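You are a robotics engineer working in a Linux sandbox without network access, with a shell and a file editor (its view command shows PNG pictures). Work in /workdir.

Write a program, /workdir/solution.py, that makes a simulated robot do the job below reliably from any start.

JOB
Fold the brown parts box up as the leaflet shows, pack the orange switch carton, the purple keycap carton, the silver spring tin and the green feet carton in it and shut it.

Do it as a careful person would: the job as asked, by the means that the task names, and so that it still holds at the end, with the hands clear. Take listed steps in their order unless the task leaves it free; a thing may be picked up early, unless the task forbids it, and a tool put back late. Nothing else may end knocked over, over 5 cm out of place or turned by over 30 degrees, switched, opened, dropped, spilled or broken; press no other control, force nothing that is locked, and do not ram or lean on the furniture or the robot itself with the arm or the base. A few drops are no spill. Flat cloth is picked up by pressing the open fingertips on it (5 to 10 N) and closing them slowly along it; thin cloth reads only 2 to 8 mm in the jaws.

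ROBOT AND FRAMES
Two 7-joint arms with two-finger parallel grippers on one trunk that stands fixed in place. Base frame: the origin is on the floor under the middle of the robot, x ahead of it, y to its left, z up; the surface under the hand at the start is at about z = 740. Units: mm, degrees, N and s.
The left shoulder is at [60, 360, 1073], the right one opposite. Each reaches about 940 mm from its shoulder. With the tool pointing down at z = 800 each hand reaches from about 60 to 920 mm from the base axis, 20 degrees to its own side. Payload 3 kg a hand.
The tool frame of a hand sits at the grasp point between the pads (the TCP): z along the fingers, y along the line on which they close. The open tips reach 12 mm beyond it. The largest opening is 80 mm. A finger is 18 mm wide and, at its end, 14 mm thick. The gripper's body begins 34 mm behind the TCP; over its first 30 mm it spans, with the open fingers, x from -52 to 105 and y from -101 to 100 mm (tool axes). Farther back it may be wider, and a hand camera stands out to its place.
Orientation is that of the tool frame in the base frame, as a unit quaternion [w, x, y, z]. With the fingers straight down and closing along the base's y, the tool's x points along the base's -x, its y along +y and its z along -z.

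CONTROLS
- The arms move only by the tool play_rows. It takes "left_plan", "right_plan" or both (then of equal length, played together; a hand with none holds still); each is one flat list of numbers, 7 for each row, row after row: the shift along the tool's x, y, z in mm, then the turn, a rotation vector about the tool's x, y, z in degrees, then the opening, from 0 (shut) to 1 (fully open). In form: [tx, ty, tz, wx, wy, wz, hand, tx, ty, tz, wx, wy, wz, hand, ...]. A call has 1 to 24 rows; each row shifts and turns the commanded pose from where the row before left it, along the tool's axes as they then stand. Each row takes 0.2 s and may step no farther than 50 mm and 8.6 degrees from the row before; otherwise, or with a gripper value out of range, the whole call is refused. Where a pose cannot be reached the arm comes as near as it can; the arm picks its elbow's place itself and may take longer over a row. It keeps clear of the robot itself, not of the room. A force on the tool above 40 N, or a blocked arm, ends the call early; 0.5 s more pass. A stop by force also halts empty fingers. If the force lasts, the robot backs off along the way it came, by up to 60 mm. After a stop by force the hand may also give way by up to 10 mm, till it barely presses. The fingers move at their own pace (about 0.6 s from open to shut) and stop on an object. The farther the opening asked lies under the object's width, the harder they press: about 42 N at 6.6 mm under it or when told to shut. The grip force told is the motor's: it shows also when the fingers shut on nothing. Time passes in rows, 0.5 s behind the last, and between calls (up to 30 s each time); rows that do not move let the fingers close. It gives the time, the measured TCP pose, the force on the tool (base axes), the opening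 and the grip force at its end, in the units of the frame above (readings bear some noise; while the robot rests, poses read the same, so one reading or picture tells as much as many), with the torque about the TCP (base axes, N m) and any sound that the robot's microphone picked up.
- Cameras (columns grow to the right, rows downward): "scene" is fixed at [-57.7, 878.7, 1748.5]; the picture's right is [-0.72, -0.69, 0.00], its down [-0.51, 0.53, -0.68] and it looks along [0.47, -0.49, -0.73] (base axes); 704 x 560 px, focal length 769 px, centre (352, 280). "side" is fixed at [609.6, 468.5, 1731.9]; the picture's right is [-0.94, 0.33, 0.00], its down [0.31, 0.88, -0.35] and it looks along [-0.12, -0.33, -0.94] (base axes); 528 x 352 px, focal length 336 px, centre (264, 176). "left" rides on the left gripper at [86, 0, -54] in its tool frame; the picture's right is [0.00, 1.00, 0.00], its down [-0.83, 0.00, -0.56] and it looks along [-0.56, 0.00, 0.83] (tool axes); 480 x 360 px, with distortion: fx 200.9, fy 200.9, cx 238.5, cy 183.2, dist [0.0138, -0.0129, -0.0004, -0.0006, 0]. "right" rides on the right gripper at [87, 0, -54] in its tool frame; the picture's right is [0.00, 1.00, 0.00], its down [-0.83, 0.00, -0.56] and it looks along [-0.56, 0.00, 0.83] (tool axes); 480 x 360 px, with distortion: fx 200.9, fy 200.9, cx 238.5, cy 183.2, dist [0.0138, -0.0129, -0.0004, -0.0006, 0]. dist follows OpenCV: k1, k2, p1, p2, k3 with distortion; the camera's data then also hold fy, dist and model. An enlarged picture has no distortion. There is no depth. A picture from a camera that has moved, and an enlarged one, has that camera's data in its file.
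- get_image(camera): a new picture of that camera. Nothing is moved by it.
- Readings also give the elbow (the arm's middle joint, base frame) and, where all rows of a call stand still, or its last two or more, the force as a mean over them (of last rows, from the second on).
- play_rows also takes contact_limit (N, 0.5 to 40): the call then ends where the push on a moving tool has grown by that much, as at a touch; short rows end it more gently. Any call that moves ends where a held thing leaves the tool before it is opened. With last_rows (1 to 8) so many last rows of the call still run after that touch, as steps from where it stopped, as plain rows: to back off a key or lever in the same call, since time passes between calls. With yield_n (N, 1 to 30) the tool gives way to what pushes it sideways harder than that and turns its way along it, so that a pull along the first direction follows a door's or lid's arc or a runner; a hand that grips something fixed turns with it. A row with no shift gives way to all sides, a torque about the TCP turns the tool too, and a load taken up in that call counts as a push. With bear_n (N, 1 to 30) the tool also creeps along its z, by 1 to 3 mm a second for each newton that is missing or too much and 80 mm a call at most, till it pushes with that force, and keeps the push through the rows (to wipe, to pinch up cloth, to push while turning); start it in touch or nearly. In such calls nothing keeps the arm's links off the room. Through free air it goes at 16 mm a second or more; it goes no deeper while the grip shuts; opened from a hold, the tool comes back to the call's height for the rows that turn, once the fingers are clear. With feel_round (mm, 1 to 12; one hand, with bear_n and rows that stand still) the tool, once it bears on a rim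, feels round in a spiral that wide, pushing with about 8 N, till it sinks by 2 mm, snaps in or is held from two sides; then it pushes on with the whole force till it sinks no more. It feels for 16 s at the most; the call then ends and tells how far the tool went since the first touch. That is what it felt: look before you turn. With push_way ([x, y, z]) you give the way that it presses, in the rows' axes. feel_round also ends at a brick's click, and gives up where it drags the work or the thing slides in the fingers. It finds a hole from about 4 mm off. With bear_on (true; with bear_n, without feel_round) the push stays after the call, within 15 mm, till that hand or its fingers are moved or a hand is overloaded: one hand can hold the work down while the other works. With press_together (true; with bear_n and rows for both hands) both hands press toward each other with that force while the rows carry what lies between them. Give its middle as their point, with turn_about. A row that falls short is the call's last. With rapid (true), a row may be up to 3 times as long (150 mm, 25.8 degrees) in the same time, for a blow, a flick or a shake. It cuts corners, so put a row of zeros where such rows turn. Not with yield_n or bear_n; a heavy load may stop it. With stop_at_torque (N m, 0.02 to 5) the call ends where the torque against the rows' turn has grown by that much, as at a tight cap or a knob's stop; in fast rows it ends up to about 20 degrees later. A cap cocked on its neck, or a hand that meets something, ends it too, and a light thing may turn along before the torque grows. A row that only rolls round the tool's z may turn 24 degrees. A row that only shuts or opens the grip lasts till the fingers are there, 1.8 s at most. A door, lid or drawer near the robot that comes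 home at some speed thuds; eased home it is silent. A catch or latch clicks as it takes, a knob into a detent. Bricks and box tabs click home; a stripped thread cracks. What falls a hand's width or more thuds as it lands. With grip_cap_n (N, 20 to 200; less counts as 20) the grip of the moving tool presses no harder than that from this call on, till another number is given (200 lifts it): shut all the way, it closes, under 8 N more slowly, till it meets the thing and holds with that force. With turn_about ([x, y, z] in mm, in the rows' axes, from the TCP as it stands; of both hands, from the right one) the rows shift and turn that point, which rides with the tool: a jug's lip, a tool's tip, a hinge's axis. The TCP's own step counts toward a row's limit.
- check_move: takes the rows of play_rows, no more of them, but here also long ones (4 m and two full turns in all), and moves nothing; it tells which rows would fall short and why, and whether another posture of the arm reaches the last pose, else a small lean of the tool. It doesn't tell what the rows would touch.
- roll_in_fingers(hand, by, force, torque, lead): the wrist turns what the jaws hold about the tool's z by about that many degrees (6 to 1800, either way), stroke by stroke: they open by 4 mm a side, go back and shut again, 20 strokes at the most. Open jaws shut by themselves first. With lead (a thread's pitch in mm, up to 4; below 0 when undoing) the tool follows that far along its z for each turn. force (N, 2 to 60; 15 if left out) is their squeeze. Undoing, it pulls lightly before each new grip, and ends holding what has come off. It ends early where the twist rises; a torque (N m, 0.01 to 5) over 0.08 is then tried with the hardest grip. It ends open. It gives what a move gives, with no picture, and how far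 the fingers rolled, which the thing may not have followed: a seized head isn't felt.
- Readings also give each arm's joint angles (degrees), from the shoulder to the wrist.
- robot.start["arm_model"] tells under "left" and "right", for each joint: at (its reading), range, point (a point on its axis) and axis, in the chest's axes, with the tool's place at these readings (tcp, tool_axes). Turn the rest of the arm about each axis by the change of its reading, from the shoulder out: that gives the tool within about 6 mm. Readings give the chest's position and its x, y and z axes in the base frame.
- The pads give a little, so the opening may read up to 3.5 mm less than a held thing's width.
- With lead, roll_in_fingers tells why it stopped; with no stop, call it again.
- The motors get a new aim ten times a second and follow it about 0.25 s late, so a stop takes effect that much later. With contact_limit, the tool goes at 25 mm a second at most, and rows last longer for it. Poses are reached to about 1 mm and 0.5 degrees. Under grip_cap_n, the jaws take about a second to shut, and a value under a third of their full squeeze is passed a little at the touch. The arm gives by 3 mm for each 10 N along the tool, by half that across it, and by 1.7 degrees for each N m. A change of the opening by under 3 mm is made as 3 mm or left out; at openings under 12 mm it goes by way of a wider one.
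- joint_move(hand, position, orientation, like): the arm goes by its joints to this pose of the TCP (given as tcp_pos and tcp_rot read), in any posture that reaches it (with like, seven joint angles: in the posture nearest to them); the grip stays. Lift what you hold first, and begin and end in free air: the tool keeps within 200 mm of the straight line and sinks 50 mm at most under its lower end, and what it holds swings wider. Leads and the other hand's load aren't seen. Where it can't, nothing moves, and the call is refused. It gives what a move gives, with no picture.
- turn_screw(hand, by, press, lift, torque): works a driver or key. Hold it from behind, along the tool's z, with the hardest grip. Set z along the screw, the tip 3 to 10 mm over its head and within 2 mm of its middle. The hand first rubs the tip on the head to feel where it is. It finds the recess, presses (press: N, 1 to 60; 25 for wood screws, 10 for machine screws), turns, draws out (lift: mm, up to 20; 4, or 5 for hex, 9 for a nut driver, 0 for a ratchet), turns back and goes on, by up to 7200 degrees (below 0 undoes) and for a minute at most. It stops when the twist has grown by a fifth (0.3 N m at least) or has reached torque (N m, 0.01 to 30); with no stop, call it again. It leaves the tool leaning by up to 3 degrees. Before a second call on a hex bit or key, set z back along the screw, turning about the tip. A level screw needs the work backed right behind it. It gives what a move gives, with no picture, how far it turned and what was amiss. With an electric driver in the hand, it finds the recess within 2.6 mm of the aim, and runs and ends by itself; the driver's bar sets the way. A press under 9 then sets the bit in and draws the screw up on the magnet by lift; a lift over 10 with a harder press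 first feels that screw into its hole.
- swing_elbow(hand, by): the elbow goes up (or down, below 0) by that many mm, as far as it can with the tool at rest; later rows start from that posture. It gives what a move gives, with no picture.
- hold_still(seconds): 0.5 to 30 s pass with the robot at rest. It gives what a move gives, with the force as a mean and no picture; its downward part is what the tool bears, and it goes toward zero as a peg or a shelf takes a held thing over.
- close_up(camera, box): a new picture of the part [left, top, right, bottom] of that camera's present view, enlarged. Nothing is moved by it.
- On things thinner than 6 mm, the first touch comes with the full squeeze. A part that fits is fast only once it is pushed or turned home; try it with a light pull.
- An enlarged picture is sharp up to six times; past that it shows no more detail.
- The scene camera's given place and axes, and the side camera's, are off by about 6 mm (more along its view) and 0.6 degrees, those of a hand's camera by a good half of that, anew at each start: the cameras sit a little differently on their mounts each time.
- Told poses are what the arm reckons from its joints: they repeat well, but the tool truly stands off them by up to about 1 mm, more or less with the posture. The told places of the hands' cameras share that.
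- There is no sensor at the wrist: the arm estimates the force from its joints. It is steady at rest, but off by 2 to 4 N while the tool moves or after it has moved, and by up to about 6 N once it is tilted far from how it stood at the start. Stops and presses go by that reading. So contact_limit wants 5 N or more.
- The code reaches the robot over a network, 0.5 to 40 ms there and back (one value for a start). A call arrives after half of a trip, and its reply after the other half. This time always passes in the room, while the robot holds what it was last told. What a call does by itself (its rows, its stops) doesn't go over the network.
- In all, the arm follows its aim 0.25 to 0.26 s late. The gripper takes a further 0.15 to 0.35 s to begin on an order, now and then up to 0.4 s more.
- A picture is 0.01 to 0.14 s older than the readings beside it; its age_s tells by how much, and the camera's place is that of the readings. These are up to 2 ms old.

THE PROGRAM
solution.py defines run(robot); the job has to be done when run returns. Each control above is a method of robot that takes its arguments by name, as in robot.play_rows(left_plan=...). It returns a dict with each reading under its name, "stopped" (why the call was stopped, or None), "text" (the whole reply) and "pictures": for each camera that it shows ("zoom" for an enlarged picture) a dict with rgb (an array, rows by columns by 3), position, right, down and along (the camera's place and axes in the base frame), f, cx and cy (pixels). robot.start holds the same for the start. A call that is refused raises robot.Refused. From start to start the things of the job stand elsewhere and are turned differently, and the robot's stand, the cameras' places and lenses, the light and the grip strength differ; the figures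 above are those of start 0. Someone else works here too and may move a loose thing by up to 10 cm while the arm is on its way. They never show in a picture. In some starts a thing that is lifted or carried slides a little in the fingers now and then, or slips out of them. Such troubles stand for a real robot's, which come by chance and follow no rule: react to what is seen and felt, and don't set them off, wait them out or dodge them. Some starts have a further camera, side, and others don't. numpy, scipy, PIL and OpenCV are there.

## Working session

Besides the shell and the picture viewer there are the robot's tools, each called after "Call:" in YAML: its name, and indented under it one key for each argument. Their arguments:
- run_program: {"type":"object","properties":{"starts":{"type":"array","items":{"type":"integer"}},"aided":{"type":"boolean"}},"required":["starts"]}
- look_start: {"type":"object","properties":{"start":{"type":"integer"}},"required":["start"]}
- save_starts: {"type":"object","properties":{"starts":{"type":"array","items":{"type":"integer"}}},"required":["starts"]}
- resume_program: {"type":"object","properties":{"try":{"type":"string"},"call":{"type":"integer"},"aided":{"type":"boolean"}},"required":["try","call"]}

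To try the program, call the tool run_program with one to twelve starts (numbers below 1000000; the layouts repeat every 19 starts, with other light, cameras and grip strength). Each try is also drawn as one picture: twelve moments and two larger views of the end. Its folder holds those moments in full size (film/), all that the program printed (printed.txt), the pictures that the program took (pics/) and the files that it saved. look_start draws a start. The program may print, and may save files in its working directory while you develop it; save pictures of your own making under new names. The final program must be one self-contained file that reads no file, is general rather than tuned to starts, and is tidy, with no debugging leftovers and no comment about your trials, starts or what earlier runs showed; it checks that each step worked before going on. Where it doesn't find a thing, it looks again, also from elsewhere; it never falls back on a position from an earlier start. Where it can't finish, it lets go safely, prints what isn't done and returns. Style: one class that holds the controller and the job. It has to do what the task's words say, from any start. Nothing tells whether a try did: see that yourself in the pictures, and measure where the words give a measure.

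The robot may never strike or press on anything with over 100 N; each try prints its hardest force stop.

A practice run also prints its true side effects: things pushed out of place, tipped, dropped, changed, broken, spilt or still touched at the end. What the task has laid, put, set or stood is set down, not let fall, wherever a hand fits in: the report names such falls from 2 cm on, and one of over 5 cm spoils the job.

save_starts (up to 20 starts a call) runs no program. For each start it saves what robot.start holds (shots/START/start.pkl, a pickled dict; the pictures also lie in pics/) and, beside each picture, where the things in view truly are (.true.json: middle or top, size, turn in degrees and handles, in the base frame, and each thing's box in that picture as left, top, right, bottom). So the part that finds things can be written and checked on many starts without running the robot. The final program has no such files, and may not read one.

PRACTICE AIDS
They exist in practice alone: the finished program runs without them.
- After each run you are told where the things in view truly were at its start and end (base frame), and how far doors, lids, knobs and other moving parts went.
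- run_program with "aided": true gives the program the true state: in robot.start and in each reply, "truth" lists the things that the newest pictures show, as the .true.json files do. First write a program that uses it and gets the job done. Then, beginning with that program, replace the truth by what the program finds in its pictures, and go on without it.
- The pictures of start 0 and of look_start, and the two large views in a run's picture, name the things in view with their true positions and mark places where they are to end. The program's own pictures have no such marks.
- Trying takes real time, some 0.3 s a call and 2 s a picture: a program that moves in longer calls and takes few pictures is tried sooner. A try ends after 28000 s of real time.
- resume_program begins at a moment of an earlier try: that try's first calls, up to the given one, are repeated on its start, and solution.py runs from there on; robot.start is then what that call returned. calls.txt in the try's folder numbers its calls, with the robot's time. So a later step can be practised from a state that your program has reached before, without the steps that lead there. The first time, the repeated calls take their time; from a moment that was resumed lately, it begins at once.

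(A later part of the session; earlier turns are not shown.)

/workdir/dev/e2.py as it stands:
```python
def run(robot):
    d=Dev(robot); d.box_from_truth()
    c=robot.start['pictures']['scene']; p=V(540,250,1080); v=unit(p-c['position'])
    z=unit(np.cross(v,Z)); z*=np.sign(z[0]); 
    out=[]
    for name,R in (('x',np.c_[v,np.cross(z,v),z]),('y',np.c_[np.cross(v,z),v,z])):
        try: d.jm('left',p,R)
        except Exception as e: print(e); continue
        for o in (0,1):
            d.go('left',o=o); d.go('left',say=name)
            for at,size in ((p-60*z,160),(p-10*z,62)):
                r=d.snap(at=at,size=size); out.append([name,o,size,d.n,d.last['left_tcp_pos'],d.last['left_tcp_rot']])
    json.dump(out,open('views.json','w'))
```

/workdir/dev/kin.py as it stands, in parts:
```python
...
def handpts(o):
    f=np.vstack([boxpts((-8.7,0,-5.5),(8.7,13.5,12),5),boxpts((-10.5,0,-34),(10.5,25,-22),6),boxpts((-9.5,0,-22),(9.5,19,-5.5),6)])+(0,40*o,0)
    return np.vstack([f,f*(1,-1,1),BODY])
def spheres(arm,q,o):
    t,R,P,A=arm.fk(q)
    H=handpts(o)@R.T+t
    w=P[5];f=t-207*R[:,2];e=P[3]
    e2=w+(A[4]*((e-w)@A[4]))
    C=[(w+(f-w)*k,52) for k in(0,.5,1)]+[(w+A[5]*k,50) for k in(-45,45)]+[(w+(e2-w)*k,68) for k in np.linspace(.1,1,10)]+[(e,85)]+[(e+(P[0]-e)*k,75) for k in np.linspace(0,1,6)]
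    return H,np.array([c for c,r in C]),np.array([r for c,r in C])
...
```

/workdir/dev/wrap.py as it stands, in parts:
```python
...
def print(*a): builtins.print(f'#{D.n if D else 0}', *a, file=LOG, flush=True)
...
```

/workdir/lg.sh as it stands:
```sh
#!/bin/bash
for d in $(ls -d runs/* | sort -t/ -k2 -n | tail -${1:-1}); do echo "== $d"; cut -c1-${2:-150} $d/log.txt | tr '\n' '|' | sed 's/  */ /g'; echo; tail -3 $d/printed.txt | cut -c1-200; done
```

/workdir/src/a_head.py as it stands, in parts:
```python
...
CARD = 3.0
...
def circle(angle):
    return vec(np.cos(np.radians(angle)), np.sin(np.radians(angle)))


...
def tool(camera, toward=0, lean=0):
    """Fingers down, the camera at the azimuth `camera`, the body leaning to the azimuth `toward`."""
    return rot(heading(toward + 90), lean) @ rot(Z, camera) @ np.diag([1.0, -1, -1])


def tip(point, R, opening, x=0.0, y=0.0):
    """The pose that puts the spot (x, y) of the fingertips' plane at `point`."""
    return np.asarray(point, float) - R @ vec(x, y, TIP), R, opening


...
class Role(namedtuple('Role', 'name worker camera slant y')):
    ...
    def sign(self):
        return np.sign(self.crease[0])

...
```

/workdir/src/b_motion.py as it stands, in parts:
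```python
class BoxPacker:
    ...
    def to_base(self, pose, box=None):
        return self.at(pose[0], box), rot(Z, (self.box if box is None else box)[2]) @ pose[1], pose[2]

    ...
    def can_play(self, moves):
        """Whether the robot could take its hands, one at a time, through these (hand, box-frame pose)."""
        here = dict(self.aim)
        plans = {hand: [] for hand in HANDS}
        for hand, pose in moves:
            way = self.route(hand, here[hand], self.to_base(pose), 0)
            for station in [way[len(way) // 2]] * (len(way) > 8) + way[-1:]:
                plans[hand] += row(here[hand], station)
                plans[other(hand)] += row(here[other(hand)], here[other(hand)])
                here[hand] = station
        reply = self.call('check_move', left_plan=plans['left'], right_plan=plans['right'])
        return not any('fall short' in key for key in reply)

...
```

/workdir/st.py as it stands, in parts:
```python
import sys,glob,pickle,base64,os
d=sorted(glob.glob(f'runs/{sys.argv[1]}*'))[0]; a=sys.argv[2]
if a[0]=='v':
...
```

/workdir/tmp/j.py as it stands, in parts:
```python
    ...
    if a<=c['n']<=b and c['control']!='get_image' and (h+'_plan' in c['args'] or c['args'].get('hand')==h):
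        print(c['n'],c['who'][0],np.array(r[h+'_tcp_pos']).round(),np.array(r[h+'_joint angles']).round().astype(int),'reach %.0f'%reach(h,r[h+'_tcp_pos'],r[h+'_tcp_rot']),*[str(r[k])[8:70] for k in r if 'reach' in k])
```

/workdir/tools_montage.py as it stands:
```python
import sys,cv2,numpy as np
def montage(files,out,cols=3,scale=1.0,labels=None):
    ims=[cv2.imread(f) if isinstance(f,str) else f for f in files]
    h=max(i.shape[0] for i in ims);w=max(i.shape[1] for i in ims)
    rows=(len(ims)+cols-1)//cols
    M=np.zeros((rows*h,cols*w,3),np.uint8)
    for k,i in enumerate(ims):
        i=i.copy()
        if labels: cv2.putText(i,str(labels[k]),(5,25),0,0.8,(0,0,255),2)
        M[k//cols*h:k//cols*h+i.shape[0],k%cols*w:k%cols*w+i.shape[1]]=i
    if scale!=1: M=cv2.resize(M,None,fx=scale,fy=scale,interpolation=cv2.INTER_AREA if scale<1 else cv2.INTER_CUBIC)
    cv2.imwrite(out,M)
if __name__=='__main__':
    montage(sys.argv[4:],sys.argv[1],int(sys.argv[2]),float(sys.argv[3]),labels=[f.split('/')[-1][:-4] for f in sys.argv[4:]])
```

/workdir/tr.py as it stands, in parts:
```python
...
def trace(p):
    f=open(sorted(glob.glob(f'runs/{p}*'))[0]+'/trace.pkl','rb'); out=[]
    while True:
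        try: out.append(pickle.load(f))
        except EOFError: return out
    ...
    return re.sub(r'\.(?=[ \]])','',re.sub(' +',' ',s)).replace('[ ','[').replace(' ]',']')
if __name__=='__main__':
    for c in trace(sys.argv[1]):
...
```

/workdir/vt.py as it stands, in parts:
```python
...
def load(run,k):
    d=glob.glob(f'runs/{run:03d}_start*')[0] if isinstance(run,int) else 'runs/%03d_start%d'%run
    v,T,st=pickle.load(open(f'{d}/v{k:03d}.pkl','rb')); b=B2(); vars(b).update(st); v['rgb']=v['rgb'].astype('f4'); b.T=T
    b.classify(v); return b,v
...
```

```bash
cd /workdir; ./lg.sh 8 130
```

```text
== runs/090_start11
#15 v8 survey [491,318,23] |#15 table 295.0 880.0 -45.0 [ 535. -165.]|#25 lift l rs 90 60 0|#58 v12 ras [491,320,24] rs=0/82|#75 v16 stbip [489,200,-89] rs=82|#118 v20 rtls [491,200,-89] ls=82|#151 v24 ftlei [491,200,-89] lfe=85 lbe=85|#184 v28 ftrei [491,199,-88] rfe=85 rbe=86|#200 v32 stfw [490,199,-87] ERR [-1.1 -0.8 0.7] [590 755] fw=0/31|#218 HEARD click, click|#221 OFF r press_tabs [ 1.4 0.9 14.4] 0.7|#233 v36 ltfw [491,199,-87] fw=31/90 wt=84 iw=0/99 ls=89 rs=89|#250 v40 stbip [456,181,-90] fw=89 iw=96|#292 v44 rtllw [457,182,-90] llw=90|#334 v48 rtrlw [458,183,-90] rlw=90|#351 v52 stbip [501,150,-25] |#377 v56 ctf [500,150,-24] lid=10 lf=60|#406 v65 ptosc [501,151,-24] bw=9|#435 v74 ptpkc [501,151,-24] |#464 v83 ptsst [501,151,-24] |#493 v92 ptgfc [501,151,-24] |#523 v96 stl [501,147,-23] bw=9/88 lid=94 lf=86|#523 The box is folded, packed and shut.|
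== runs/090_start12
#15 v8 survey [596,181,-14] |#15 table 295.0 840.0 -65.0 [ 515. -165.]|#25 lift l rs 90 60 0|#28 KEY [('the left forearm leant on something, up to 7 N', '')]|#29 KEY [('the left forearm leant on something, up to 6 N', '')]|#59 v12 ras [596,183,-14] rs=82|#76 v16 stbip [492,199,-90] |#119 v20 rtls [494,201,-90] ls=83|#152 v24 ftlei [494,200,-91] lfe=85 lbe=86|#185 v28 ftrei [495,200,-91] ls=77 rfe=85 rbe=85|#201 v32 stfw [495,200,-91] ERR [ 0.2 0.4 -0.4] [582 767] fw=0/31|#219 HEARD click, click|#222 OFF r press_tabs [ 0.9 1.7 14.5] 0.7|#234 v36 ltfw [495,200,-92] fw=30/90 wt=83 iw=1/99 ls=89|#251 v40 stbip [456,180,-90] fw=89 iw=96|#293 v44 rtllw [457,181,-90] llw=92|#336 v48 rtrlw [458,181,-90] rlw=90|#353 v52 stbip [500,150,-26] |#379 v56 ctf [500,150,-26] lid=10 lf=60|#384 part ora v58 NONE [-16.5 -8. 5. -1. ] 62 116 0.39 |#384 part ora v58 NONE [ 98.5 252. 15. -1. ] 0 9 0.0 |#384 part ora v58 NONE [ 98.5 252. 15. -1. ] 0 9 0.0 |#388 part ora v60 NONE [-16.5 24.5 5. -1. ] 35 58 0.37 |#388 part ora v60 NONE [ 83.5 567. 15. -1. ] 0 0 0.0 |#388 part ora v60 NONE [ 83.5 567. 15. -1. ] 0 0 0.0 |#392 part ora v62 NONE [-24. 9.5 25. -1. ] 27 103 0.39 |#392 part ora v62 NONE [ 3.5 357. 15. -1. ] 6 8 0.0 |#392 part ora v62 NONE [ 3.5 357. 15. -1. ] 6 8 0.0 |#420 v71 ptosc [500,150,-26] bw=9|#449 v80 ptpkc [500,151,-26] |#478 v89 ptsst [500,150,-26] |#507 v98 ptgfc [500,151,-26] |#537 v102 stl [507,144,-26] bw=9/88 lid=95/90 lf=85/90|#537 The box is folded, packed and shut.|
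== runs/090_start13
#15 v8 survey [463,282,-44] |#15 table 245.0 812.5 -45.0 [ 425. -185.]|#34 lift r rs 270 60 35|#67 v12 ras [463,282,-43] rs=81|#84 v16 stbip [491,199,-91] |#127 v20 rtls [492,198,-90] ls=82/88|#160 v24 ftlei [494,198,-91] lfe=84 lbe=86|#193 v28 ftrei [492,199,-92] rfe=85 rbe=85|#209 v32 stfw [493,199,-93] fw=0/29|#228 OFF r press_tabs [ 0.9 1. 14. ] 0.3|#229 HEARD click, click|#250 v36 ltfw [492,198,-94] fw=28/90 wt=87/80 iw=92/99 ls=89 rs=89|#254 appr r v38 [-3.1 0.1 -0.1] [442 482]|#267 v40 stbip [456,180,-91] fw=89|#309 v44 rtllw [457,180,-91] llw=91|#352 v48 rtrlw [458,180,-91] rlw=88|#369 v52 stbip [501,150,-26] |#395 v56 ctf [501,150,-27] lid=11 lf=59|#424 v65 ptosc [500,149,-27] bw=8|#435 MOVED purple [ 423. -231. 753.] [ 434. -203. 753.] -69.0 0|#435 part pur v69 NONE [-12.6 -25.8 -1.2 -0.8] 12 50 0.63 |#435 pack the purple keycap carton: the purple keycap carton has moved|#444 v71 ptpkc [501,150,-27] |#449 part pur v73 [ 0.6 0.9 -0.5 -2.8] 100 100 0.9 |#452 part pur v74 [ 0.3 2.5 -0.4 -2.7] 52 52 0.98 |#455 part pur v75 NONE [ 0.3 2.5 -0.4 -2.7] 39 52 0.89 |#455 pack the purple keycap carton: the purple keycap carton has moved|#464 v77 ptpkc [501,150,-27] |#488 part pur v84 [-2.8 0.6 -0.6 -0. ] 33 33 0.98 |#493 v86 ptpkc [500,150,-27] |#501 part sil v89 [-2.6 0.5 -0. -1.8] 36 36 0.97 |#522 v95 ptsst [501,150,-27] |#551 v104 ptgfc [500,150,-27] |#578 MOVED orange [513. 172. 753.] [532. 161. 753.] 154.0 0|#578 MOVED purple [493. 132. 752.] [511. 120. 752.] -26.0 0|#578 MOVED silver [557. 119. 752.] [575. 108. 752.] 1.0 0|#581 v108 stl [521,137,-26] bw=8/88 lid=95/89 lf=85/90|#581 The box is folded, packed and shut.|
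== runs/090_start18
#15 v8 survey [545,266,168] |#15 table 295.0 880.0 -65.0 [ 415. -210.]|#25 lift l ls 270 60 0|#59 v12 ras [545,267,169] ls=0/82|#76 v16 stbip [489,200,269] ls=82|#120 v20 rtrs [491,201,269] rs=82|#153 v24 ftlei [492,201,269] lfe=85 lbe=85|#186 v28 ftrei [490,201,268] rfe=85 rbe=85|#202 v32 stfw [492,201,268] ERR [-0.2 -0.1 -0.4] [609 771] fw=29|#223 OFF r press_tabs [ 2.6 1.7 14.8] 0.8|#233 HEARD click, click|#254 v36 ltfw [491,201,267] fw=29/90 wt=88/80 iw=91/99 ls=89 rs=89|#271 v40 stbip [455,180,269] fw=89|#300 OFF r pin [ 0.7 0.9 14.1] 0.3|#313 v44 rtllw [456,180,269] llw=92|#356 v48 rtrlw [458,181,269] rlw=90|#373 v52 stbip [500,149,334] |#399 v56 ctf [501,149,334] lid=12 lf=59|#404 part ora v58 NONE [ -5. -20. 33. -1.] 27 116 0.33 |#404 part ora v58 NONE [152.5 60. 73. -1. ] 0 4 0.0 |#404 part ora v58 NONE [152.5 60. 73. -1. ] 0 4 0.0 |#408 part ora v60 [-9.8 17.3 -1. -1.5] 40 50 0.42 |#411 part ora v61 NONE [-9.8 17.3 -1. -1.5] 38 56 0.86 |#411 pack the orange switch carton: the orange switch carton has moved|#420 v63 ptosc [501,150,334] bw=7|#449 v72 ptosc [501,150,334] |#478 v81 ptpkc [501,150,334] |#507 v90 ptsst [501,150,334] |#536 v99 ptgfc [501,150,334] |#563 MOVED orange [512. 172. 753.] [528. 162. 753.] 154.0 0|#563 MOVED purple [492. 131. 752.] [508. 120. 752.] -25.0 0|#563 MOVED silver [558. 120. 752.] [574. 110. 752.] -1.0 0|#566 v103 stl [518,139,334] bw=7/88 lid=94 lf=85|#566 The box is folded, packed and shut.|
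== runs/090_start2
#15 v8 survey [543,262,-35] |#15 table 345.0 935.0 -25.0 [ 570. -140.]|#33 lift l rs 90 60 0|#37 KEY [('the left forearm leant on something, up to 13 N', '')]|#37 OFF l lift_edge [ 7.1 -4.1 1.2] 0.4|#38 KEY [('the left forearm leant on something, up to 21 N', '')]|#38 OFF l lift_edge [ 6.7 -4. 0.7] 0.3|#39 KEY [('the left forearm leant on something, up to 8 N', '')]|#39 OFF l lift_edge [ 6.4 -4.9 0.2] 0.2|#40 OFF l lift_edge [ 6. -4.6 0.4] 0.2|#41 OFF l lift_edge [ 6.2 -4.6 0.5] 0.2|#43 OFF l lift_edge [ 6.6 -4.9 0.8] 0.2|#45 OFF l lift_edge [ 6.5 -4.9 0.4] 0.2|#53 OFF r pin [ 1.7 1.8 14.1] 0.1|#66 v12 ras [544,264,-35] |#76 lift r rs 270 -60 -35|#109 v16 ras [544,264,-35] rs=81|#126 v20 stbip [519,200,-90] |#169 v24 rtls [520,200,-90] ls=82|#202 v28 ftlei [521,200,-90] lfe=85 lbe=85|#235 v32 ftrei [521,200,-90] rfe=84 rbe=86|#251 v36 stfw [520,200,-90] fw=0/29|#269 HEARD click, click|#272 OFF r press_tabs [ 0.9 1.2 14.7] 0.7|#284 v40 ltfw [520,201,-90] fw=28/90 wt=83 iw=1/99 ls=89 rs=89|#301 v44 stbip [455,181,-90] fw=89 iw=96|#311 OFF r pin [ 0.5 0.7 14. ] 0.2|#330 OFF r pin [ 1. 1.4 14. ] 0.2|#343 v48 rtllw [455,181,-90] llw=91/99|#385 v52 rtrlw [456,181,-90] rlw=90/96|#402 v56 stbip [500,151,-25] |#428 v60 ctf [500,151,-25] lid=11 lf=59|#457 v69 ptosc [500,151,-25] bw=8|#486 v78 ptpkc [500,151,-25] |#501 KEY [('stopped in row 4 (right hand)', 'the held thing left the tool; the commanded pose is now the measured one')]|#501 pack the silver spring tin: stopped in row 4 (right hand): the held thing left the tool; the commanded pose is now the measur|#507 MOVED silver [ 637. -156. 753.] [ 617. -151. 765.] 88.0 85|#510 v84 ptsst [500,151,-25] |#515 part sil v86 NONE [13. 3.5 0. 8. ] 35 72 0.31 tilt 85|#515 part sil v86 NONE [283. 181. 0. 8.] 32 65 0.7 tilt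 85|#515 part sil v86 NONE [273. 141. 0. 8.] 38 72 0.79 tilt 85|#519 part sil v88 NONE [ 18. 346. 0. 8.] 5 44 0.59 tilt 85|#519 part sil v88 NONE [-272. 176. 0. 8.] 9 72 0.44 tilt 85|#519 part sil v88 NONE [-234.5 241. 0. 8. ] 7 72 0.64 tilt 85|#523 part sil v90 NONE [-304.5 31. 0. 8. ] 12 72 0.51 tilt 85|#523 part sil v90 NONE [-309.5 -6.5 0. 8. ] 19 72 0.42 tilt 85|#523 part sil v90 NONE [25.5 -4. 0. 8. ] 28 72 0.27 tilt 85|#527 part sil v92 NONE [5.5 1. 0. 8. ] 33 72 0.36 tilt 85|#527 part sil v92 NONE [-59.5 138.5 0. 8. ] 19 72 0.43 tilt 85|#527 part sil v92 NONE [308. 268.5 0. 8. ] 20 33 0.97 tilt 85|#531 part sil v94 NONE [-302. -151.5 0. 8. ] 12 72 0.59 tilt 85|#531 part sil v94 NONE [-139.5 68.5 0. 8. ] 11 72 0.56 tilt 85|#531 part sil v94 NONE [58. 21. 0. 8.] 12 36 0.83 tilt 85|#535 part sil v96 NONE [ 5.5 13.5 0. 8. ] 23 72 0.38 tilt 85|#535 part sil v96 NONE [ -29.5 -229. 0. 8. ] 15 72 0.65 tilt 85|#535 part sil v96 NONE [ -77. -154. 0. 8.] 7 72 0.37 tilt 85|#538 Stopped: the silver spring tin was not found. Not done: pack the silver spring tin, pack the green feet carton, shut the lid.|
== runs/090_start5
#15 v8 survey [641,201,-47] |#15 table 395.0 975.0 -100.0 [ 660. -225.]|#26 lift l ls 270 -60 0|#60 v12 ras [644,200,-48] ls=81|#77 v16 stbip [571,200,-90] |#121 v20 rtrs [573,200,-90] rs=82/87|#154 v24 ftlei [574,200,-90] lfe=85 lbe=86|#187 v28 ftrei [573,200,-91] rfe=85 rbe=85|#203 v32 stfw [573,201,-91] ERR [ 0.8 0.9 -0.7] [593 767] fw=30|#218 HEARD click, click|#224 OFF r press_tabs [ 1.7 1.6 14.5] 0.8|#236 v36 ltfw [572,201,-91] fw=30/90 wt=84 iw=96 ls=89 rs=89|#253 v40 stbip [480,179,-90] fw=89|#295 v44 rtllw [481,180,-90] llw=91|#337 v48 rtrlw [482,180,-91] rlw=90|#354 v52 stbip [537,150,-25] |#380 v56 ctf [538,150,-25] ERR [-0.1 0. -0.4] [671 871] lid=12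 lf=59|#385 part ora v58 NONE [ -5.5 -7.5 -25. -1. ] 48 116 0.58 |#385 part ora v58 NONE [277. 85. 65. -1.] 7 41 0.0 |#385 part ora v58 NONE [277. 85. 65. -1.] 7 41 0.0 |#389 part ora v60 NONE [-13. 17.5 -5. -1. ] 27 56 0.26 |#389 part ora v60 NONE [157. 460. 65. -1.] 0 0 0.0 |#389 part ora v60 NONE [157. 460. 65. -1.] 0 0 0.0 |#393 part ora v62 NONE [-28. -5. -35. -1.] 25 112 0.27 |#393 part ora v62 NONE [ 34.5 247.5 65. -1. ] 0 4 0.0 |#393 part ora v62 NONE [ 34.5 247.5 65. -1. ] 0 4 0.0 |#422 v71 ptosc [538,150,-26] bw=8|#451 v80 ptpkc [538,151,-25] |#480 v89 ptsst [538,150,-26] |#509 v98 ptgfc [538,150,-25] |#536 MOVED orange [551. 173. 753.] [562. 166. 753.] 155.0 0|#536 MOVED purple [529. 131. 752.] [542. 124. 752.] -25.0 0|#536 MOVED silver [596. 121. 752.] [608. 114. 752.] 47.0 0|#539 v102 stl [550,143,-25] bw=8/88 lid=95/90 lf=85/90|#539 The box is folded, packed and shut.|
== runs/090_start6
#15 v8 survey [582,240,57] |#15 table 395.0 975.0 -65.0 [ 700. -200.]|#25 lift l rs 90 60 0|#58 v12 ras [583,241,57] rs=81|#75 v16 stbip [569,199,-89] |#118 v20 rtls [572,200,-90] ls=82|#151 v24 ftlei [571,198,-89] lfe=85 lbe=85|#184 v28 ftrei [573,197,-89] ls=77 rfe=84 rbe=86|#200 v32 stfw [573,195,-88] fw=0/31|#217 HEARD click, click|#221 OFF r press_tabs [ 1.7 1.2 15.3] 0.8|#233 v36 ltfw [574,195,-88] fw=30/90 wt=84 iw=95 ls=89 rs=89|#250 v40 stbip [480,181,-90] fw=89|#260 OFF r pin [ 1.1 0.6 14.6] 0.2|#279 OFF r pin [ 1.1 0.7 14.6] 0.2|#292 v44 rtllw [480,182,-90] llw=91|#334 v48 rtrlw [482,181,-89] rlw=91|#351 v52 stbip [533,150,-24] |#377 v56 ctf [532,150,-24] lid=12 lf=59|#407 v65 ptosc [532,150,-24] bw=7|#436 v74 ptpkc [532,150,-24] |#465 v83 ptsst [532,150,-24] |#482 appr r v89 [-0. 0.6 0.2] [277 476]|#494 v92 ptgfc [532,149,-24] |#524 v96 stl [530,142,-23] bw=7/88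 lid=94 lf=86|#524 The box is folded, packed and shut.|
== runs/090_start8
#15 v8 survey [524,262,-41] |#15 table 292.5 900.0 -60.0 [ 500. -165.]|#31 lift r rs 270 60 0|#64 v12 ras [524,262,-41] rs=82|#81 v16 stbip [490,200,-90] |#124 v20 rtls [491,201,-90] ls=82|#157 v24 ftlei [492,202,-91] lfe=84 lbe=86|#190 v28 ftrei [491,202,-91] rfe=85 rbe=86|#206 v32 stfw [492,203,-91] ERR [-1.1 0.6 -0.1] [616 772] fw=0/30|#224 HEARD click, click|#227 OFF r press_tabs [ 0.8 1.8 14.7] 0.8|#239 v36 ltfw [491,203,-91] fw=29/90 wt=83 iw=96 ls=89 rs=89|#243 appr r v38 [-2.9 0.1 -0.2] [359 403]|#256 v40 stbip [454,181,-90] fw=90|#298 v44 rtllw [455,181,-90] llw=91|#304 appr l v46 [ 1.1 -0.4 0.3] [189 323]|#340 v48 rtrlw [456,181,-90] rlw=90|#357 v52 stbip [500,151,-25] |#383 v56 ctf [499,151,-26] lid=10 lf=60|#412 v65 ptosc [500,151,-26] bw=9|#441 v74 ptpkc [500,151,-26] |#470 v83 ptsst [500,151,-26] |#499 v92 ptgfc [499,151,-26] |#529 v96 stl [504,145,-25] bw=9/88 lid=96/89 lf=84/90|#529 The box is folded, packed and shut.|
```

```bash
cd /workdir; python3 tr.py 090_start2 496 503; python3 - <<'E'
from tr import *
for run,a,b in (('090_start13',218,240),('090_start18',211,243),('090_start6',210,222)):
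    print(run,*['%d:z%.0f w%.1f g%.0f F%.0f%s'%(c['n'],c['reply']['right_tcp_pos'][2]-752,c['reply']['right_gripper_width'],c['reply']['right_grip_force'],c['reply']['right_wrist_force'][2],' CLICK' if c['reply'].get('heard') else '') for c in trace(run) if a<=c['n']<=b and c['who'][0]=='press_tabs'],sep='|')
E
```

```text
#496 pick r1 [254 -219 41] lag[0.2 0 -0.3] w59.9 F[3 1 -0]
#498 pick r1 [254 -219 41] lag[0.4 -0.5 -0.4] w59.9 F[3 1 0]
#499 pick r6 [254 -219 11] lag[0.5 -0.4 -0.1] w59.9 F[0 1 1]
#500 pick r1 [254 -219 11] lag[0.2 -0.3 -0.1] w40.3 F[1 2 0]
#501 hover r11 [64 -2 80] lag[158.2 -178.6 -0.4] w0.0 F[3 0 -1] stopped:stopped in row 4 (right hand): the held thing left the tool; the comma
#502 let_go l1 [-230 374 218] lag[0.7 0.1 0.4] w79.9 F[-0 -1 1]
#503 let_go r1 [222 -181 80] lag[-0.4 0.3 0.1] w14.0 F[1 -0 -1]
090_start13|221:z12 w26.0 g1 F2|222:z11 w23.4 g4 F8|223:z10 w10.1 g17 F14|224:z10 w9.1 g29 F0|225:z10 w9.1 g29 F15|226:z10 w9.1 g29 F16|227:z10 w9.1 g29 F22|228:z10 w9.1 g29 F26|229:z9 w26.0 g0 F0 CLICK|230:z6 w22.1 g0 F2|231:z6 w9.1 g29 F4|232:z6 w9.4 g6 F0|233:z6 w9.4 g6 F6|234:z6 w9.4 g6 F12|235:z6 w9.4 g6 F16|236:z6 w9.4 g7 F19|237:z6 w9.6 g7 F23|238:z6 w9.6 g7 F27
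090_start18|214:z12 w25.1 g2 F4|215:z12 w23.2 g6 F9|216:z12 w19.2 g23 F12|217:z12 w18.3 g2 F-0|218:z7 w18.3 g2 F9|219:z7 w18.3 g2 F13|220:z7 w18.3 g1 F17|221:z7 w18.3 g2 F22|222:z7 w18.3 g2 F24|223:z7 w18.3 g1 F27|224:z9 w26.7 g1 F-1|225:z7 w22.0 g1 F2|226:z8 w10.2 g27 F8|227:z8 w9.0 g27 F0|228:z8 w9.0 g26 F10|229:z8 w9.0 g27 F14|230:z8 w9.0 g27 F18|231:z8 w9.0 g27 F23|232:z8 w9.0 g27 F27|233:z9 w26.0 g0 F-1 CLICK|234:z7 w22.0 g0 F-0|235:z6 w9.3 g27 F4|236:z6 w9.6 g6 F0|237:z6 w9.6 g6 F8|238:z6 w9.6 g6 F12|239:z6 w9.6 g6 F16|240:z6 w9.6 g6 F20|241:z6 w9.6 g6 F25|242:z6 w9.6 g6 F29
090_start6|212:z12 w25.5 g1 F2|213:z11 w23.5 g8 F6|214:z11 w9.0 g38 F11|215:z11 w9.2 g5 F-1|216:z8 w9.5 g5 F9|217:z8 w9.5 g6 F12 CLICK|218:z8 w9.5 g6 F16|219:z8 w9.5 g6 F20|220:z7 w9.5 g6 F24|221:z7 w9.8 g6 F26
```

```bash
cd /workdir; cat > tmp/touch.py <<'E'
import sys; sys.path[:0]=['.','dev']
from tr import *; import kin
from scipy.spatial import cKDTree
A={h:kin.Arm(kin.ARM[h]) for h in kin.ARM}
def gaps(r):
    S={h:kin.spheres(A[h],r[h+'_joint angles'],r[h+'_gripper_width']/80) for h in A}
    out=[]
    for h,o in (('left','right'),('right','left')):
        d=cKDTree(S[o][0]).query(S[h][1])[0]-S[h][2]; out.append('%sarm-%shand %.0f(%d)'%(h[0],o[0],d.min(),d.argmin()))
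    D=np.linalg.norm(S['left'][1][:,None]-S['right'][1],axis=2)-S['left'][2][:,None]-S['right'][2]
    out.append('arm-arm %.0f%s'%(D.min(),np.unravel_index(D.argmin(),D.shape).__repr__().replace('np.int64','')))
    out.append('hh %.0f'%cKDTree(S['left'][0]).query(S['right'][0])[0].min())
    return ' '.join(out)
if __name__=='__main__':
  for run,ns in (('090_start2',(35,36,37,38,39,56)),('090_start12',(27,28,29,30,55)),('090_start18',(28,29,55)),('090_start11',(28,29,55))):
    for c in trace(run):
        if c['n'] in ns: r=c['reply']; print(run[4:],c['n'],c['who'][0],gaps(r),[k[-8:] for k in r if 'leant' in k],np.round(r['left_joint angles']).astype(int))
E
python3 tmp/touch.py
```

```text
start2 35 lift_edge larm-rhand 14(7) rarm-lhand 88(2) arm-arm 13((5), (2)) hh 31 [] [-13  44  28 111 -36  37 -86]
start2 36 lift_edge larm-rhand 12(7) rarm-lhand 90(2) arm-arm 11((5), (2)) hh 31 [] [-13  45  28 111 -36  36 -85]
start2 37 lift_edge larm-rhand 12(7) rarm-lhand 88(2) arm-arm 10((5), (2)) hh 29 [' to 13 N'] [-13  44  28 111 -36  36 -85]
start2 38 lift_edge larm-rhand 12(6) rarm-lhand 65(2) arm-arm 11((3), (2)) hh 26 [' to 21 N'] [-15  40  30 115 -34  37 -87]
start2 39 lift_edge larm-rhand 31(7) rarm-lhand 107(3) arm-arm 38((6), (2)) hh 46 ['p to 8 N'] [-10  48  29 102 -34  45 -87]
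start2 56 crease larm-rhand 34(6) rarm-lhand 71(3) arm-arm 35((3), (2)) hh 31 [] [ -26   48   44  109  -45   59 -171]
start12 27 lift_edge larm-rhand 30(3) rarm-lhand 87(2) arm-arm 24((3), (2)) hh 30 [] [-10  56  33  90 -37  48 -66]
start12 28 lift_edge larm-rhand 29(3) rarm-lhand 89(2) arm-arm 24((3), (2)) hh 31 ['p to 7 N'] [-11  57  34  90 -39  48 -65]
start12 29 lift_edge larm-rhand 35(3) rarm-lhand 85(2) arm-arm 30((3), (2)) hh 27 ['p to 6 N'] [-24  67  52  90 -60  57 -56]
start12 30 lift_edge larm-rhand 36(3) rarm-lhand 59(2) arm-arm 29((3), (2)) hh 21 [] [-30  67  59  94 -64  61 -53]
start12 55 look larm-rhand 366(3) rarm-lhand 367(2) arm-arm 377((3), (4)) hh 303 [] [-86  49  85 122 -40  61 -71]
start18 28 lift_edge larm-rhand 38(3) rarm-lhand 89(2) arm-arm 32((3), (2)) hh 31 [] [ 146  -56 -133  106  -57   48  -57]
start18 29 lift_edge larm-rhand 34(3) rarm-lhand 83(2) arm-arm 29((3), (2)) hh 26 [] [ 143  -57 -130  108  -60   49  -55]
start18 55 look larm-rhand 361(3) rarm-lhand 365(2) arm-arm 374((3), (4)) hh 301 [] [ 78 -44 -86 136 -36  56 -73]
start11 28 lift_edge larm-rhand 70(3) rarm-lhand 88(2) arm-arm 67((3), (2)) hh 30 [] [ 136  -44 -140  123  -51   34  -33]
start11 29 lift_edge larm-rhand 69(3) rarm-lhand 84(2) arm-arm 65((3), (2)) hh 29 [] [ 135  -43 -140  124  -52   34  -32]Traceback (most recent call last):
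  File "/workdir/tmp/touch.py", line 17, in <module>
    if c['n'] in ns: r=c['reply']; print(run[4:],c['n'],c['who'][0],gaps(r),[k[-8:] for k in r if 'leant' in k],np.round(r['left_joint angles']).astype(int))
                                                                    ~~~~^^^
  File "/workdir/tmp/touch.py", line 6, in gaps
    S={h:kin.spheres(A[h],r[h+'_joint angles'],r[h+'_gripper_width']/80) for h in A}
                          ~^^^^^^^^^^^^^^^^^^^
KeyError: 'left_joint angles'
```

```bash
cd /workdir; ls runs/090_start12/film | head -20; python3 - <<'E'
from PIL import Image
import glob
f=sorted(glob.glob('runs/090_start2/film/*'))
print(f[:3],Image.open(f[1]).size)
E
```

```text
00_0s.png
01_40s.png
02_67s.png
03_110s.png
04_161s.png
05_209s.png
06_288s.png
07_365s.png
08_513s.png
09_707s.png
10_786s.png
11_887s.png
['runs/090_start2/film/00_0s.png', 'runs/090_start2/film/01_35s.png', 'runs/090_start2/film/02_64s.png'] (640, 400)
```

```bash
cd /workdir; python3 - <<'E'
from PIL import Image
a=Image.open('runs/090_start12/film/01_40s.png'); b=Image.open('runs/090_start12/film/02_67s.png')
m=Image.new('RGB',(1280,400)); m.paste(a,(0,0)); m.paste(b,(640,0)); m.save('tmp/m.png')
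E
```

```text
(no output)
```

View /workdir/tmp/m.png

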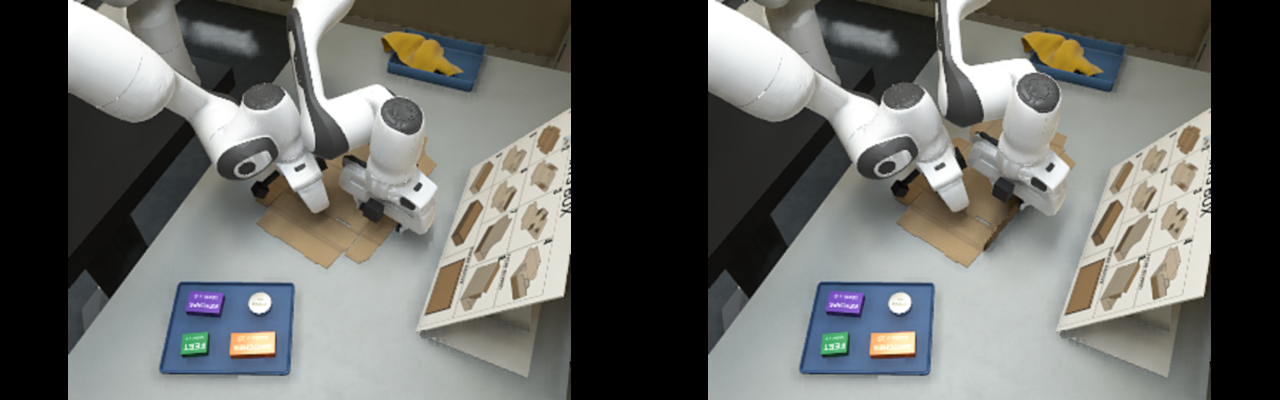

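```bash
cd /workdir; cat src/*.py > tmp/sol.py; cat > tmp/touch2.py <<'E'
import sys; sys.path[:0]=['.','dev','tmp']
from tr import *; import kin
from sol import *
from scipy.spatial import cKDTree
A={h:kin.Arm(kin.ARM[h]) for h in kin.ARM}
def sph(h,q,o):
    t,R,P,Ax=A[h].fk(q); w=P[5]; f=t-207*R[:,2]; a=-Ax[5]; fa=Ax[4]*np.sign((P[3]-w)@Ax[4])
    C=[(w+(f-w)*k,48) for k in(0,.5,1)]+[(w+a*k,48) for k in(30,55,82)]+[(w+a*(95-.12*k)+fa*k,32) for k in range(30,220,30)]+[(w+fa*k+a*max(0,(300-k)*.5),56) for k in(220,260,300,340)]+[(t-k*R[:,2],45) for k in(150,180,240)]
    return kin.handpts(o)@R.T+t,np.array([c for c,r in C]),np.array([r for c,r in C])
def gap(ql,ol,qr,orr):
    L,Rr=sph('left',ql,ol),sph('right',qr,orr)
    D=np.linalg.norm(L[1][:,None]-Rr[1],axis=2)-L[2][:,None]-Rr[2]
    return int(D.min()),int((cKDTree(Rr[0]).query(L[1])[0]-L[2]).min()),int((cKDTree(L[0]).query(Rr[1])[0]-Rr[2]).min()),int(cKDTree(L[0]).query(Rr[0])[0].min())
def g(r): return gap(r['left_joint angles'],r['left_gripper_width']/80,r['right_joint angles'],r['right_gripper_width']/80)
if __name__=='__main__':
  import glob
  for d in sorted(glob.glob(f'runs/{sys.argv[1]}*')):
    T=[c for c in trace(d[5:]) if 'left_joint angles' in c['reply']]
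    G=[(min(g(c['reply'])),c['n'],c['who'][0],g(c['reply']),[k[-5:] for k in c['reply'] if 'leant' in k]) for c in T if np.linalg.norm(np.subtract(c['reply']['left_tcp_pos'],c['reply']['right_tcp_pos']))<330]
    best={}
    for x in sorted(G): best.setdefault((x[2],x[1]//40),x)
    print(d[9:],*['%d %s %s%s'%(x[1],x[2],x[3],x[4] or '') for x in list(best.values())[:4]],sep=' | ')
E
python3 tmp/touch2.py 090;  python3 tmp/touch2.py 083
```

```text
start11 | 510 shut (142, 70, 80, 11) | 35 lift_edge (34, 35, 32, 14) | 36 wait (34, 35, 32, 15) | 265 lift_edge (84, 90, 51, 18)
start12 | 28 lift_edge (0, 2, 59, 30)['o 7 N'] | 37 wait (8, 8, 32, 14) | 524 shut (143, 70, 81, 11) | 308 lift_edge (45, 28, 106, 17)
start13 | 568 shut (142, 70, 81, 12) | 44 lift_edge (95, 34, 90, 15) | 45 wait (95, 34, 90, 15) | 324 lift_edge (45, 28, 106, 17)
start18 | 98 wait (24, -9, 122, 28) | 97 lift_edge (24, -8, 122, 28) | 29 lift_edge (0, 1, 52, 26) | 37 wait (7, 7, 32, 14)
start2 | 36 lift_edge (-30, -1, 59, 30) | 41 lift_edge (-19, 24, 78, 39) | 44 wait (-12, 21, 41, 24) | 56 crease (-3, 15, 42, 30)
start5 | 98 lift_edge (49, 9, 122, 28) | 99 wait (49, 9, 122, 28) | 526 shut (142, 69, 80, 11) | 37 lift_edge (101, 79, 34, 16)
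start6 | 511 shut (143, 70, 81, 11) | 36 wait (98, 88, 33, 13) | 35 lift_edge (99, 89, 33, 14) | 265 lift_edge (76, 80, 51, 17)
start8 | 516 shut (142, 70, 80, 11) | 41 lift_edge (83, 33, 84, 15) | 42 wait (83, 33, 84, 15) | 271 lift_edge (83, 91, 52, 19)
start0 | 41 lift_edge (13, 44, 59, 29) | 60 crease (21, 33, 74, 35) | 61 wait (21, 32, 74, 34) | 231 press_tabs (34, 34, 73, 25)
start10 | 34 lift_edge (-18, 20, 116, 30) | 35 wait (-18, 20, 116, 30) | 50 rise (-11, 41, 146, 90) | 47 crease (-9, 35, 96, 37)
start2 | 51 lift_edge (121, 121, 54, 26) | 52 wait (120, 120, 54, 26) | 64 crease (72, 74, 99, 64) | 65 let_go (71, 73, 99, 64)
start3 | 59 crease (-4, 19, 94, 35) | 60 wait (-4, 18, 94, 34) | 41 lift_edge (5, 14, 119, 33) | 82 lift_edge (7, 45, 60, 29)
start5 | 9 look (240, 181, 219, 122) | 17 hover (251, 242, 193, 162) | 18 let_go (251, 242, 193, 162) | 43 hover (246, 243, 194, 162)
start9 | 519 shut (142, 70, 80, 11) | 35 lift_edge (30, 17, 121, 27) | 36 wait (30, 17, 121, 27) | 256 lift_edge (82, 88, 51, 19)
```

```bash
cd /workdir; cat > tmp/touch3.py <<'E'
import sys; sys.path[:0]=['tmp']
from touch2 import *
import glob
for d in sorted(glob.glob('runs/08[0-9]*')+glob.glob('runs/09*')):
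    try: L=[(c['n'],k[4:9],k[-4:]) for c in trace(d[5:]) for k in c['reply'] if 'leant' in k]
    except Exception: continue
    if L: print(d,L)
d=BoxPacker.__new__(BoxPacker)
for run,ns in (('090_start12',(28,36,53)),('090_start2',(36,43,56))):
    T={c['n']:c for c in trace(run)}
    for x,y,sl,lean,flip in ((55,26,60,15,0),(55,26,60,22,0),(62,36,60,22,0),(62,45,70,22,0),(62,36,60,30,180),(62,40,75,30,180),(62,45,75,35,180)):
        out=[]
        for n in ns:
            c=T[n]; r=c['reply']; d.box=c['box']
            p,R,o=d.to_base(tip((-x,-y,CARD+8.5*circle(lean)[1]),tool(180+sl+flip,180+sl,lean),48))
            q0=np.array(r['right_joint angles']); q0[6]+=flip*(1 if q0[6]<-45 else -1)
            q,e=A['right'].ik(p,R,q0,200)
            out.append(gap(r['left_joint angles'],r['left_gripper_width']/80,q,.6))
        print(run[4:],x,y,sl,lean,flip,out,'e%.0f q7 %.0f'%(e,q[6]))
E
python3 tmp/touch3.py
```

```text
runs/090_start12 [(28, 'left ', ' 7 N'), (29, 'left ', ' 6 N')]
runs/090_start2 [(37, 'left ', '13 N'), (38, 'left ', '21 N'), (39, 'left ', ' 8 N')]
start12 55 26 60 15 0 [(0, 3, 60, 32), (9, 10, 34, 15), (74, 68, 118, 80)] e0 q7 6
start12 55 26 60 22 0 [(22, 23, 74, 38), (37, 38, 50, 20), (102, 99, 132, 87)] e0 q7 7
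start12 62 36 60 22 0 [(33, 33, 84, 48), (47, 49, 62, 28), (112, 110, 142, 94)] e0 q7 7
start12 62 45 70 22 0 [(32, 33, 85, 48), (50, 52, 64, 32), (109, 109, 139, 84)] e0 q7 -5
start12 62 36 60 30 180 [(56, 56, 101, 40), (77, 80, 81, 12), (141, 143, 158, 102)] e0 q7 -171
start12 62 40 75 30 180 [(49, 48, 94, 45), (73, 76, 76, 23), (129, 131, 147, 84)] e0 q7 -191
start12 62 45 75 35 180 [(65, 59, 107, 53), (96, 97, 91, 26), (149, 152, 152, 88)] e0 q7 -190
start2 55 26 60 15 0 [(-29, -1, 60, 32), (-11, 21, 42, 24), (-1, 16, 44, 31)] e0 q7 44
start2 55 26 60 22 0 [(-17, 22, 73, 38), (-1, 40, 57, 29), (9, 43, 54, 34)] e0 q7 51
start2 62 36 60 22 0 [(-9, 32, 84, 47), (5, 48, 69, 37), (16, 53, 64, 41)] e0 q7 52
start2 62 45 70 22 0 [(3, 29, 84, 48), (19, 41, 70, 39), (30, 50, 64, 33)] e0 q7 42
start2 62 36 60 30 180 [(0, 43, 101, 40), (13, 74, 87, 21), (25, 83, 75, 46)] e0 q7 -119
start2 62 40 75 30 180 [(13, 30, 94, 45), (31, 58, 82, 32), (42, 69, 62, 33)] e0 q7 -135
start2 62 45 75 35 180 [(22, 44, 107, 53), (39, 77, 96, 35), (50, 86, 69, 34)] e0 q7 -128
```

```bash
cd /workdir; python3 - <<'E'
from tr import *
for run in ('090_start2','090_start8','090_start13'):
  for c in trace(run):
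    if c['control']=='check_move' and c['n']<80: print(run[4:],c['n'],len(c['args']['left_plan'])//7,c['text'].replace(' hand would fall short','').replace('\n',' ')[:95])
E
```

```text
start2 16 16 right: row 9, 15 (row 9: the arm would meet the other arm; short by 56.0 mm and 4.0 degrees; an
start2 17 16 right: row 9, 15 (row 9: the arm would meet the other arm; short by 58.0 mm and 4.0 degrees; an
start2 18 17 right: row 4, 5, 6, 7, 8, 9, 10, 11, 12, 13, 14, 15, 16, 17 (row 4: the arm is stretched; short
start2 19 16 right: row 4, 5, 6, 7, 8, 10, 11, 12, 13, 14, 15, 16 (row 4: the arm is stretched; short by 10.
start2 20 17 right: row 4, 5, 6, 7, 8, 9, 10, 11, 12, 13, 14, 15, 16, 17 (row 4: the arm is stretched; short
start2 21 16 right: row 4, 5, 6, 7, 8, 10, 11, 12, 13, 14, 15, 16 (row 4: the arm is stretched; short by 11.
start2 22 17 right: row 4, 5, 6, 7, 8, 9, 11, 12, 13, 14, 15, 16, 17 (row 4: the arm is stretched; short by 
start2 23 17 right: row 4, 5, 6, 7, 8, 9, 11, 12, 13, 14, 15, 16, 17 (row 4: the arm is stretched; short by 
start2 24 17 every row is in reach
start2 67 14 every row is in reach
start8 16 16 right: row 9, 10, 11, 12, 13 (row 9: the arm would meet the other arm; short by 6.0 mm and 0.0 
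start8 17 16 right: row 9, 10 (row 9: the arm would meet the other arm; short by 18.0 mm and 1.0 degrees; an
start8 18 16 right: row 10, 11, 12, 13 (row 10: the arm would meet the other arm; short by 64.0 mm and 3.0 d
start8 19 16 right: row 9 (row 9: the arm would meet the other arm; short by 16.0 mm and 1.0 degrees; anothe
start8 20 16 right: row 8, 9, 15, 16 (row 8: the arm would meet the other arm; short by 11.0 mm and 0.0 degr
start8 21 16 right: row 8, 9, 15, 16 (row 8: the arm would meet the other arm; short by 11.0 mm and 0.0 degr
start8 22 17 every row is in reach
start13 16 16 right: row 9, 10, 11, 12 (row 9: the arm would meet the other arm; short by 18.0 mm and 1.0 deg
start13 17 16 right: row 9, 10, 11, 12, 13, 15 (row 9: the arm would meet the other arm; short by 19.0 mm and
start13 18 16 right: row 9, 10, 11, 12 (row 9: the arm would meet the other arm; short by 21.0 mm and 1.0 deg
start13 19 16 right: row 9, 10, 11, 12, 13, 15 (row 9: the arm would meet the other arm; short by 21.0 mm and
start13 20 17 left: row 9 (row 9: the arm would meet the other arm; short by 23.0 mm and 0.0 degrees; no clea
start13 21 17 left: row 9 (row 9: the arm would meet the other arm; short by 23.0 mm and 0.0 degrees; no clea
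start13 22 17 left: row 9 (row 9: the arm would meet the other arm; short by 23.0 mm and 0.0 degrees; no clea
start13 23 17 left: row 9 (row 9: the arm would meet the other arm; short by 23.0 mm and 0.0 degrees; no clea
start13 24 16 left: row 11 (row 11: the arm would meet the other arm; short by 7.0 mm and 0.0 degrees; anothe
start13 25 17 every row is in reach
```

```bash
cd /workdir; cat vt.py | head -40; python3 - <<'E'
import pickle,numpy as np
from PIL import Image
ims=[pickle.load(open(f'runs/{r}/v{k:03d}.pkl','rb'))[0]['rgb'] for r,k in (('090_start2',85),('090_start2',86),('090_start12',57),('090_start12',58),('090_start5',57),('090_start18',58))]
m=np.vstack([np.hstack(ims[:3]),np.hstack(ims[3:])]); Image.fromarray(m).save('tmp/m.png')
E
```

```text
"""offline vision test helpers"""
import json,glob,pickle,numpy as np,cv2,time
np.set_printoptions(precision=1,suppress=True,linewidth=200)
exec(''.join(open(f).read() for f in sorted(glob.glob('src/*.py'))))
class Fake:
    class Refused(Exception): pass
    def __init__(s,st): s.start=st
    def get_image(s,camera): return s.start
def draw(b,v,solids,scale=2,cover=None):
    im=cv2.resize(v['rgb'].clip(0,255).astype('u1')[...,::-1].copy(),None,fx=scale,fy=scale,interpolation=cv2.INTER_CUBIC)
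    im[cv2.resize(v['hidden'].astype('u1'),None,fx=scale,fy=scale)>0]//=2
    sp,n=b.outline(v,solids,v.get('cover',v['hidden'])); px=b.project(v,sp@np.vstack(solids)); m=b.edges(v[cover or 'plain'],px,n,3)
    for p,e in zip(px,m): cv2.circle(im,tuple(np.round(((p+.5)*scale-.5)*8).astype(int)),10,(0,255,0) if abs(e)<1.5 else (0,0,255),-1,shift=3)
    return im
from tools_montage import montage
class B2(BoxPacker):
    def __init__(s): pass
def load(run,k):
    d=glob.glob(f'runs/{run:03d}_start*')[0] if isinstance(run,int) else 'runs/%03d_start%d'%run
    v,T,st=pickle.load(open(f'{d}/v{k:03d}.pkl','rb')); b=B2(); vars(b).update(st); v['rgb']=v['rgb'].astype('f4'); b.T=T
    b.classify(v); return b,v
def truth(b):
    t=b.T['brown parts box']; return vec(*t['centre'][:2],t['yaw']),{n:b.T[n]['now'] for n in CREASES if n in b.T}
def show(run,ks,cols=2,sc=.75,fit=True):
    ims=[]
    for k in ks:
        b,v=load(run,k)
        if fit: b.box,a,t=b.fit_box([v],(1,1,.3),(5,3,3)); b.angle.update(a)
        ims.append(draw(b,v,b.panels(b.box,b.angle)))
    montage(ims,'tmp/a.png',cols,sc,list(ks))
def crop_part(b,v,solid,sc=5,r=42):
    c=b.project(v,solid.mean(0)).round().astype(int); P=100
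    a=draw(b,v,[solid],sc,'ground'); a=cv2.copyMakeBorder(a,*[P*sc]*4,0)[(c[1]+P-r)*sc:(c[1]+P+r)*sc,(c[0]+P-r)*sc:(c[0]+P+r)*sc]
    g=cv2.resize((255*v['ground']).clip(0,255).astype('u1'),None,fx=sc,fy=sc,interpolation=0); g=cv2.copyMakeBorder(g,*[P*sc]*4,0)[(c[1]+P-r)*sc:(c[1]+P+r)*sc,(c[0]+P-r)*sc:(c[0]+P+r)*sc]
    return np.hstack([a,cv2.cvtColor(g,cv2.COLOR_GRAY2BGR)])
_fit=BoxPacker.fit
def fit(s,*a,**k):
    r=_fit(s,*a,**k); s.last_fit=r[0]; return r
BoxPacker.fit=fit
```

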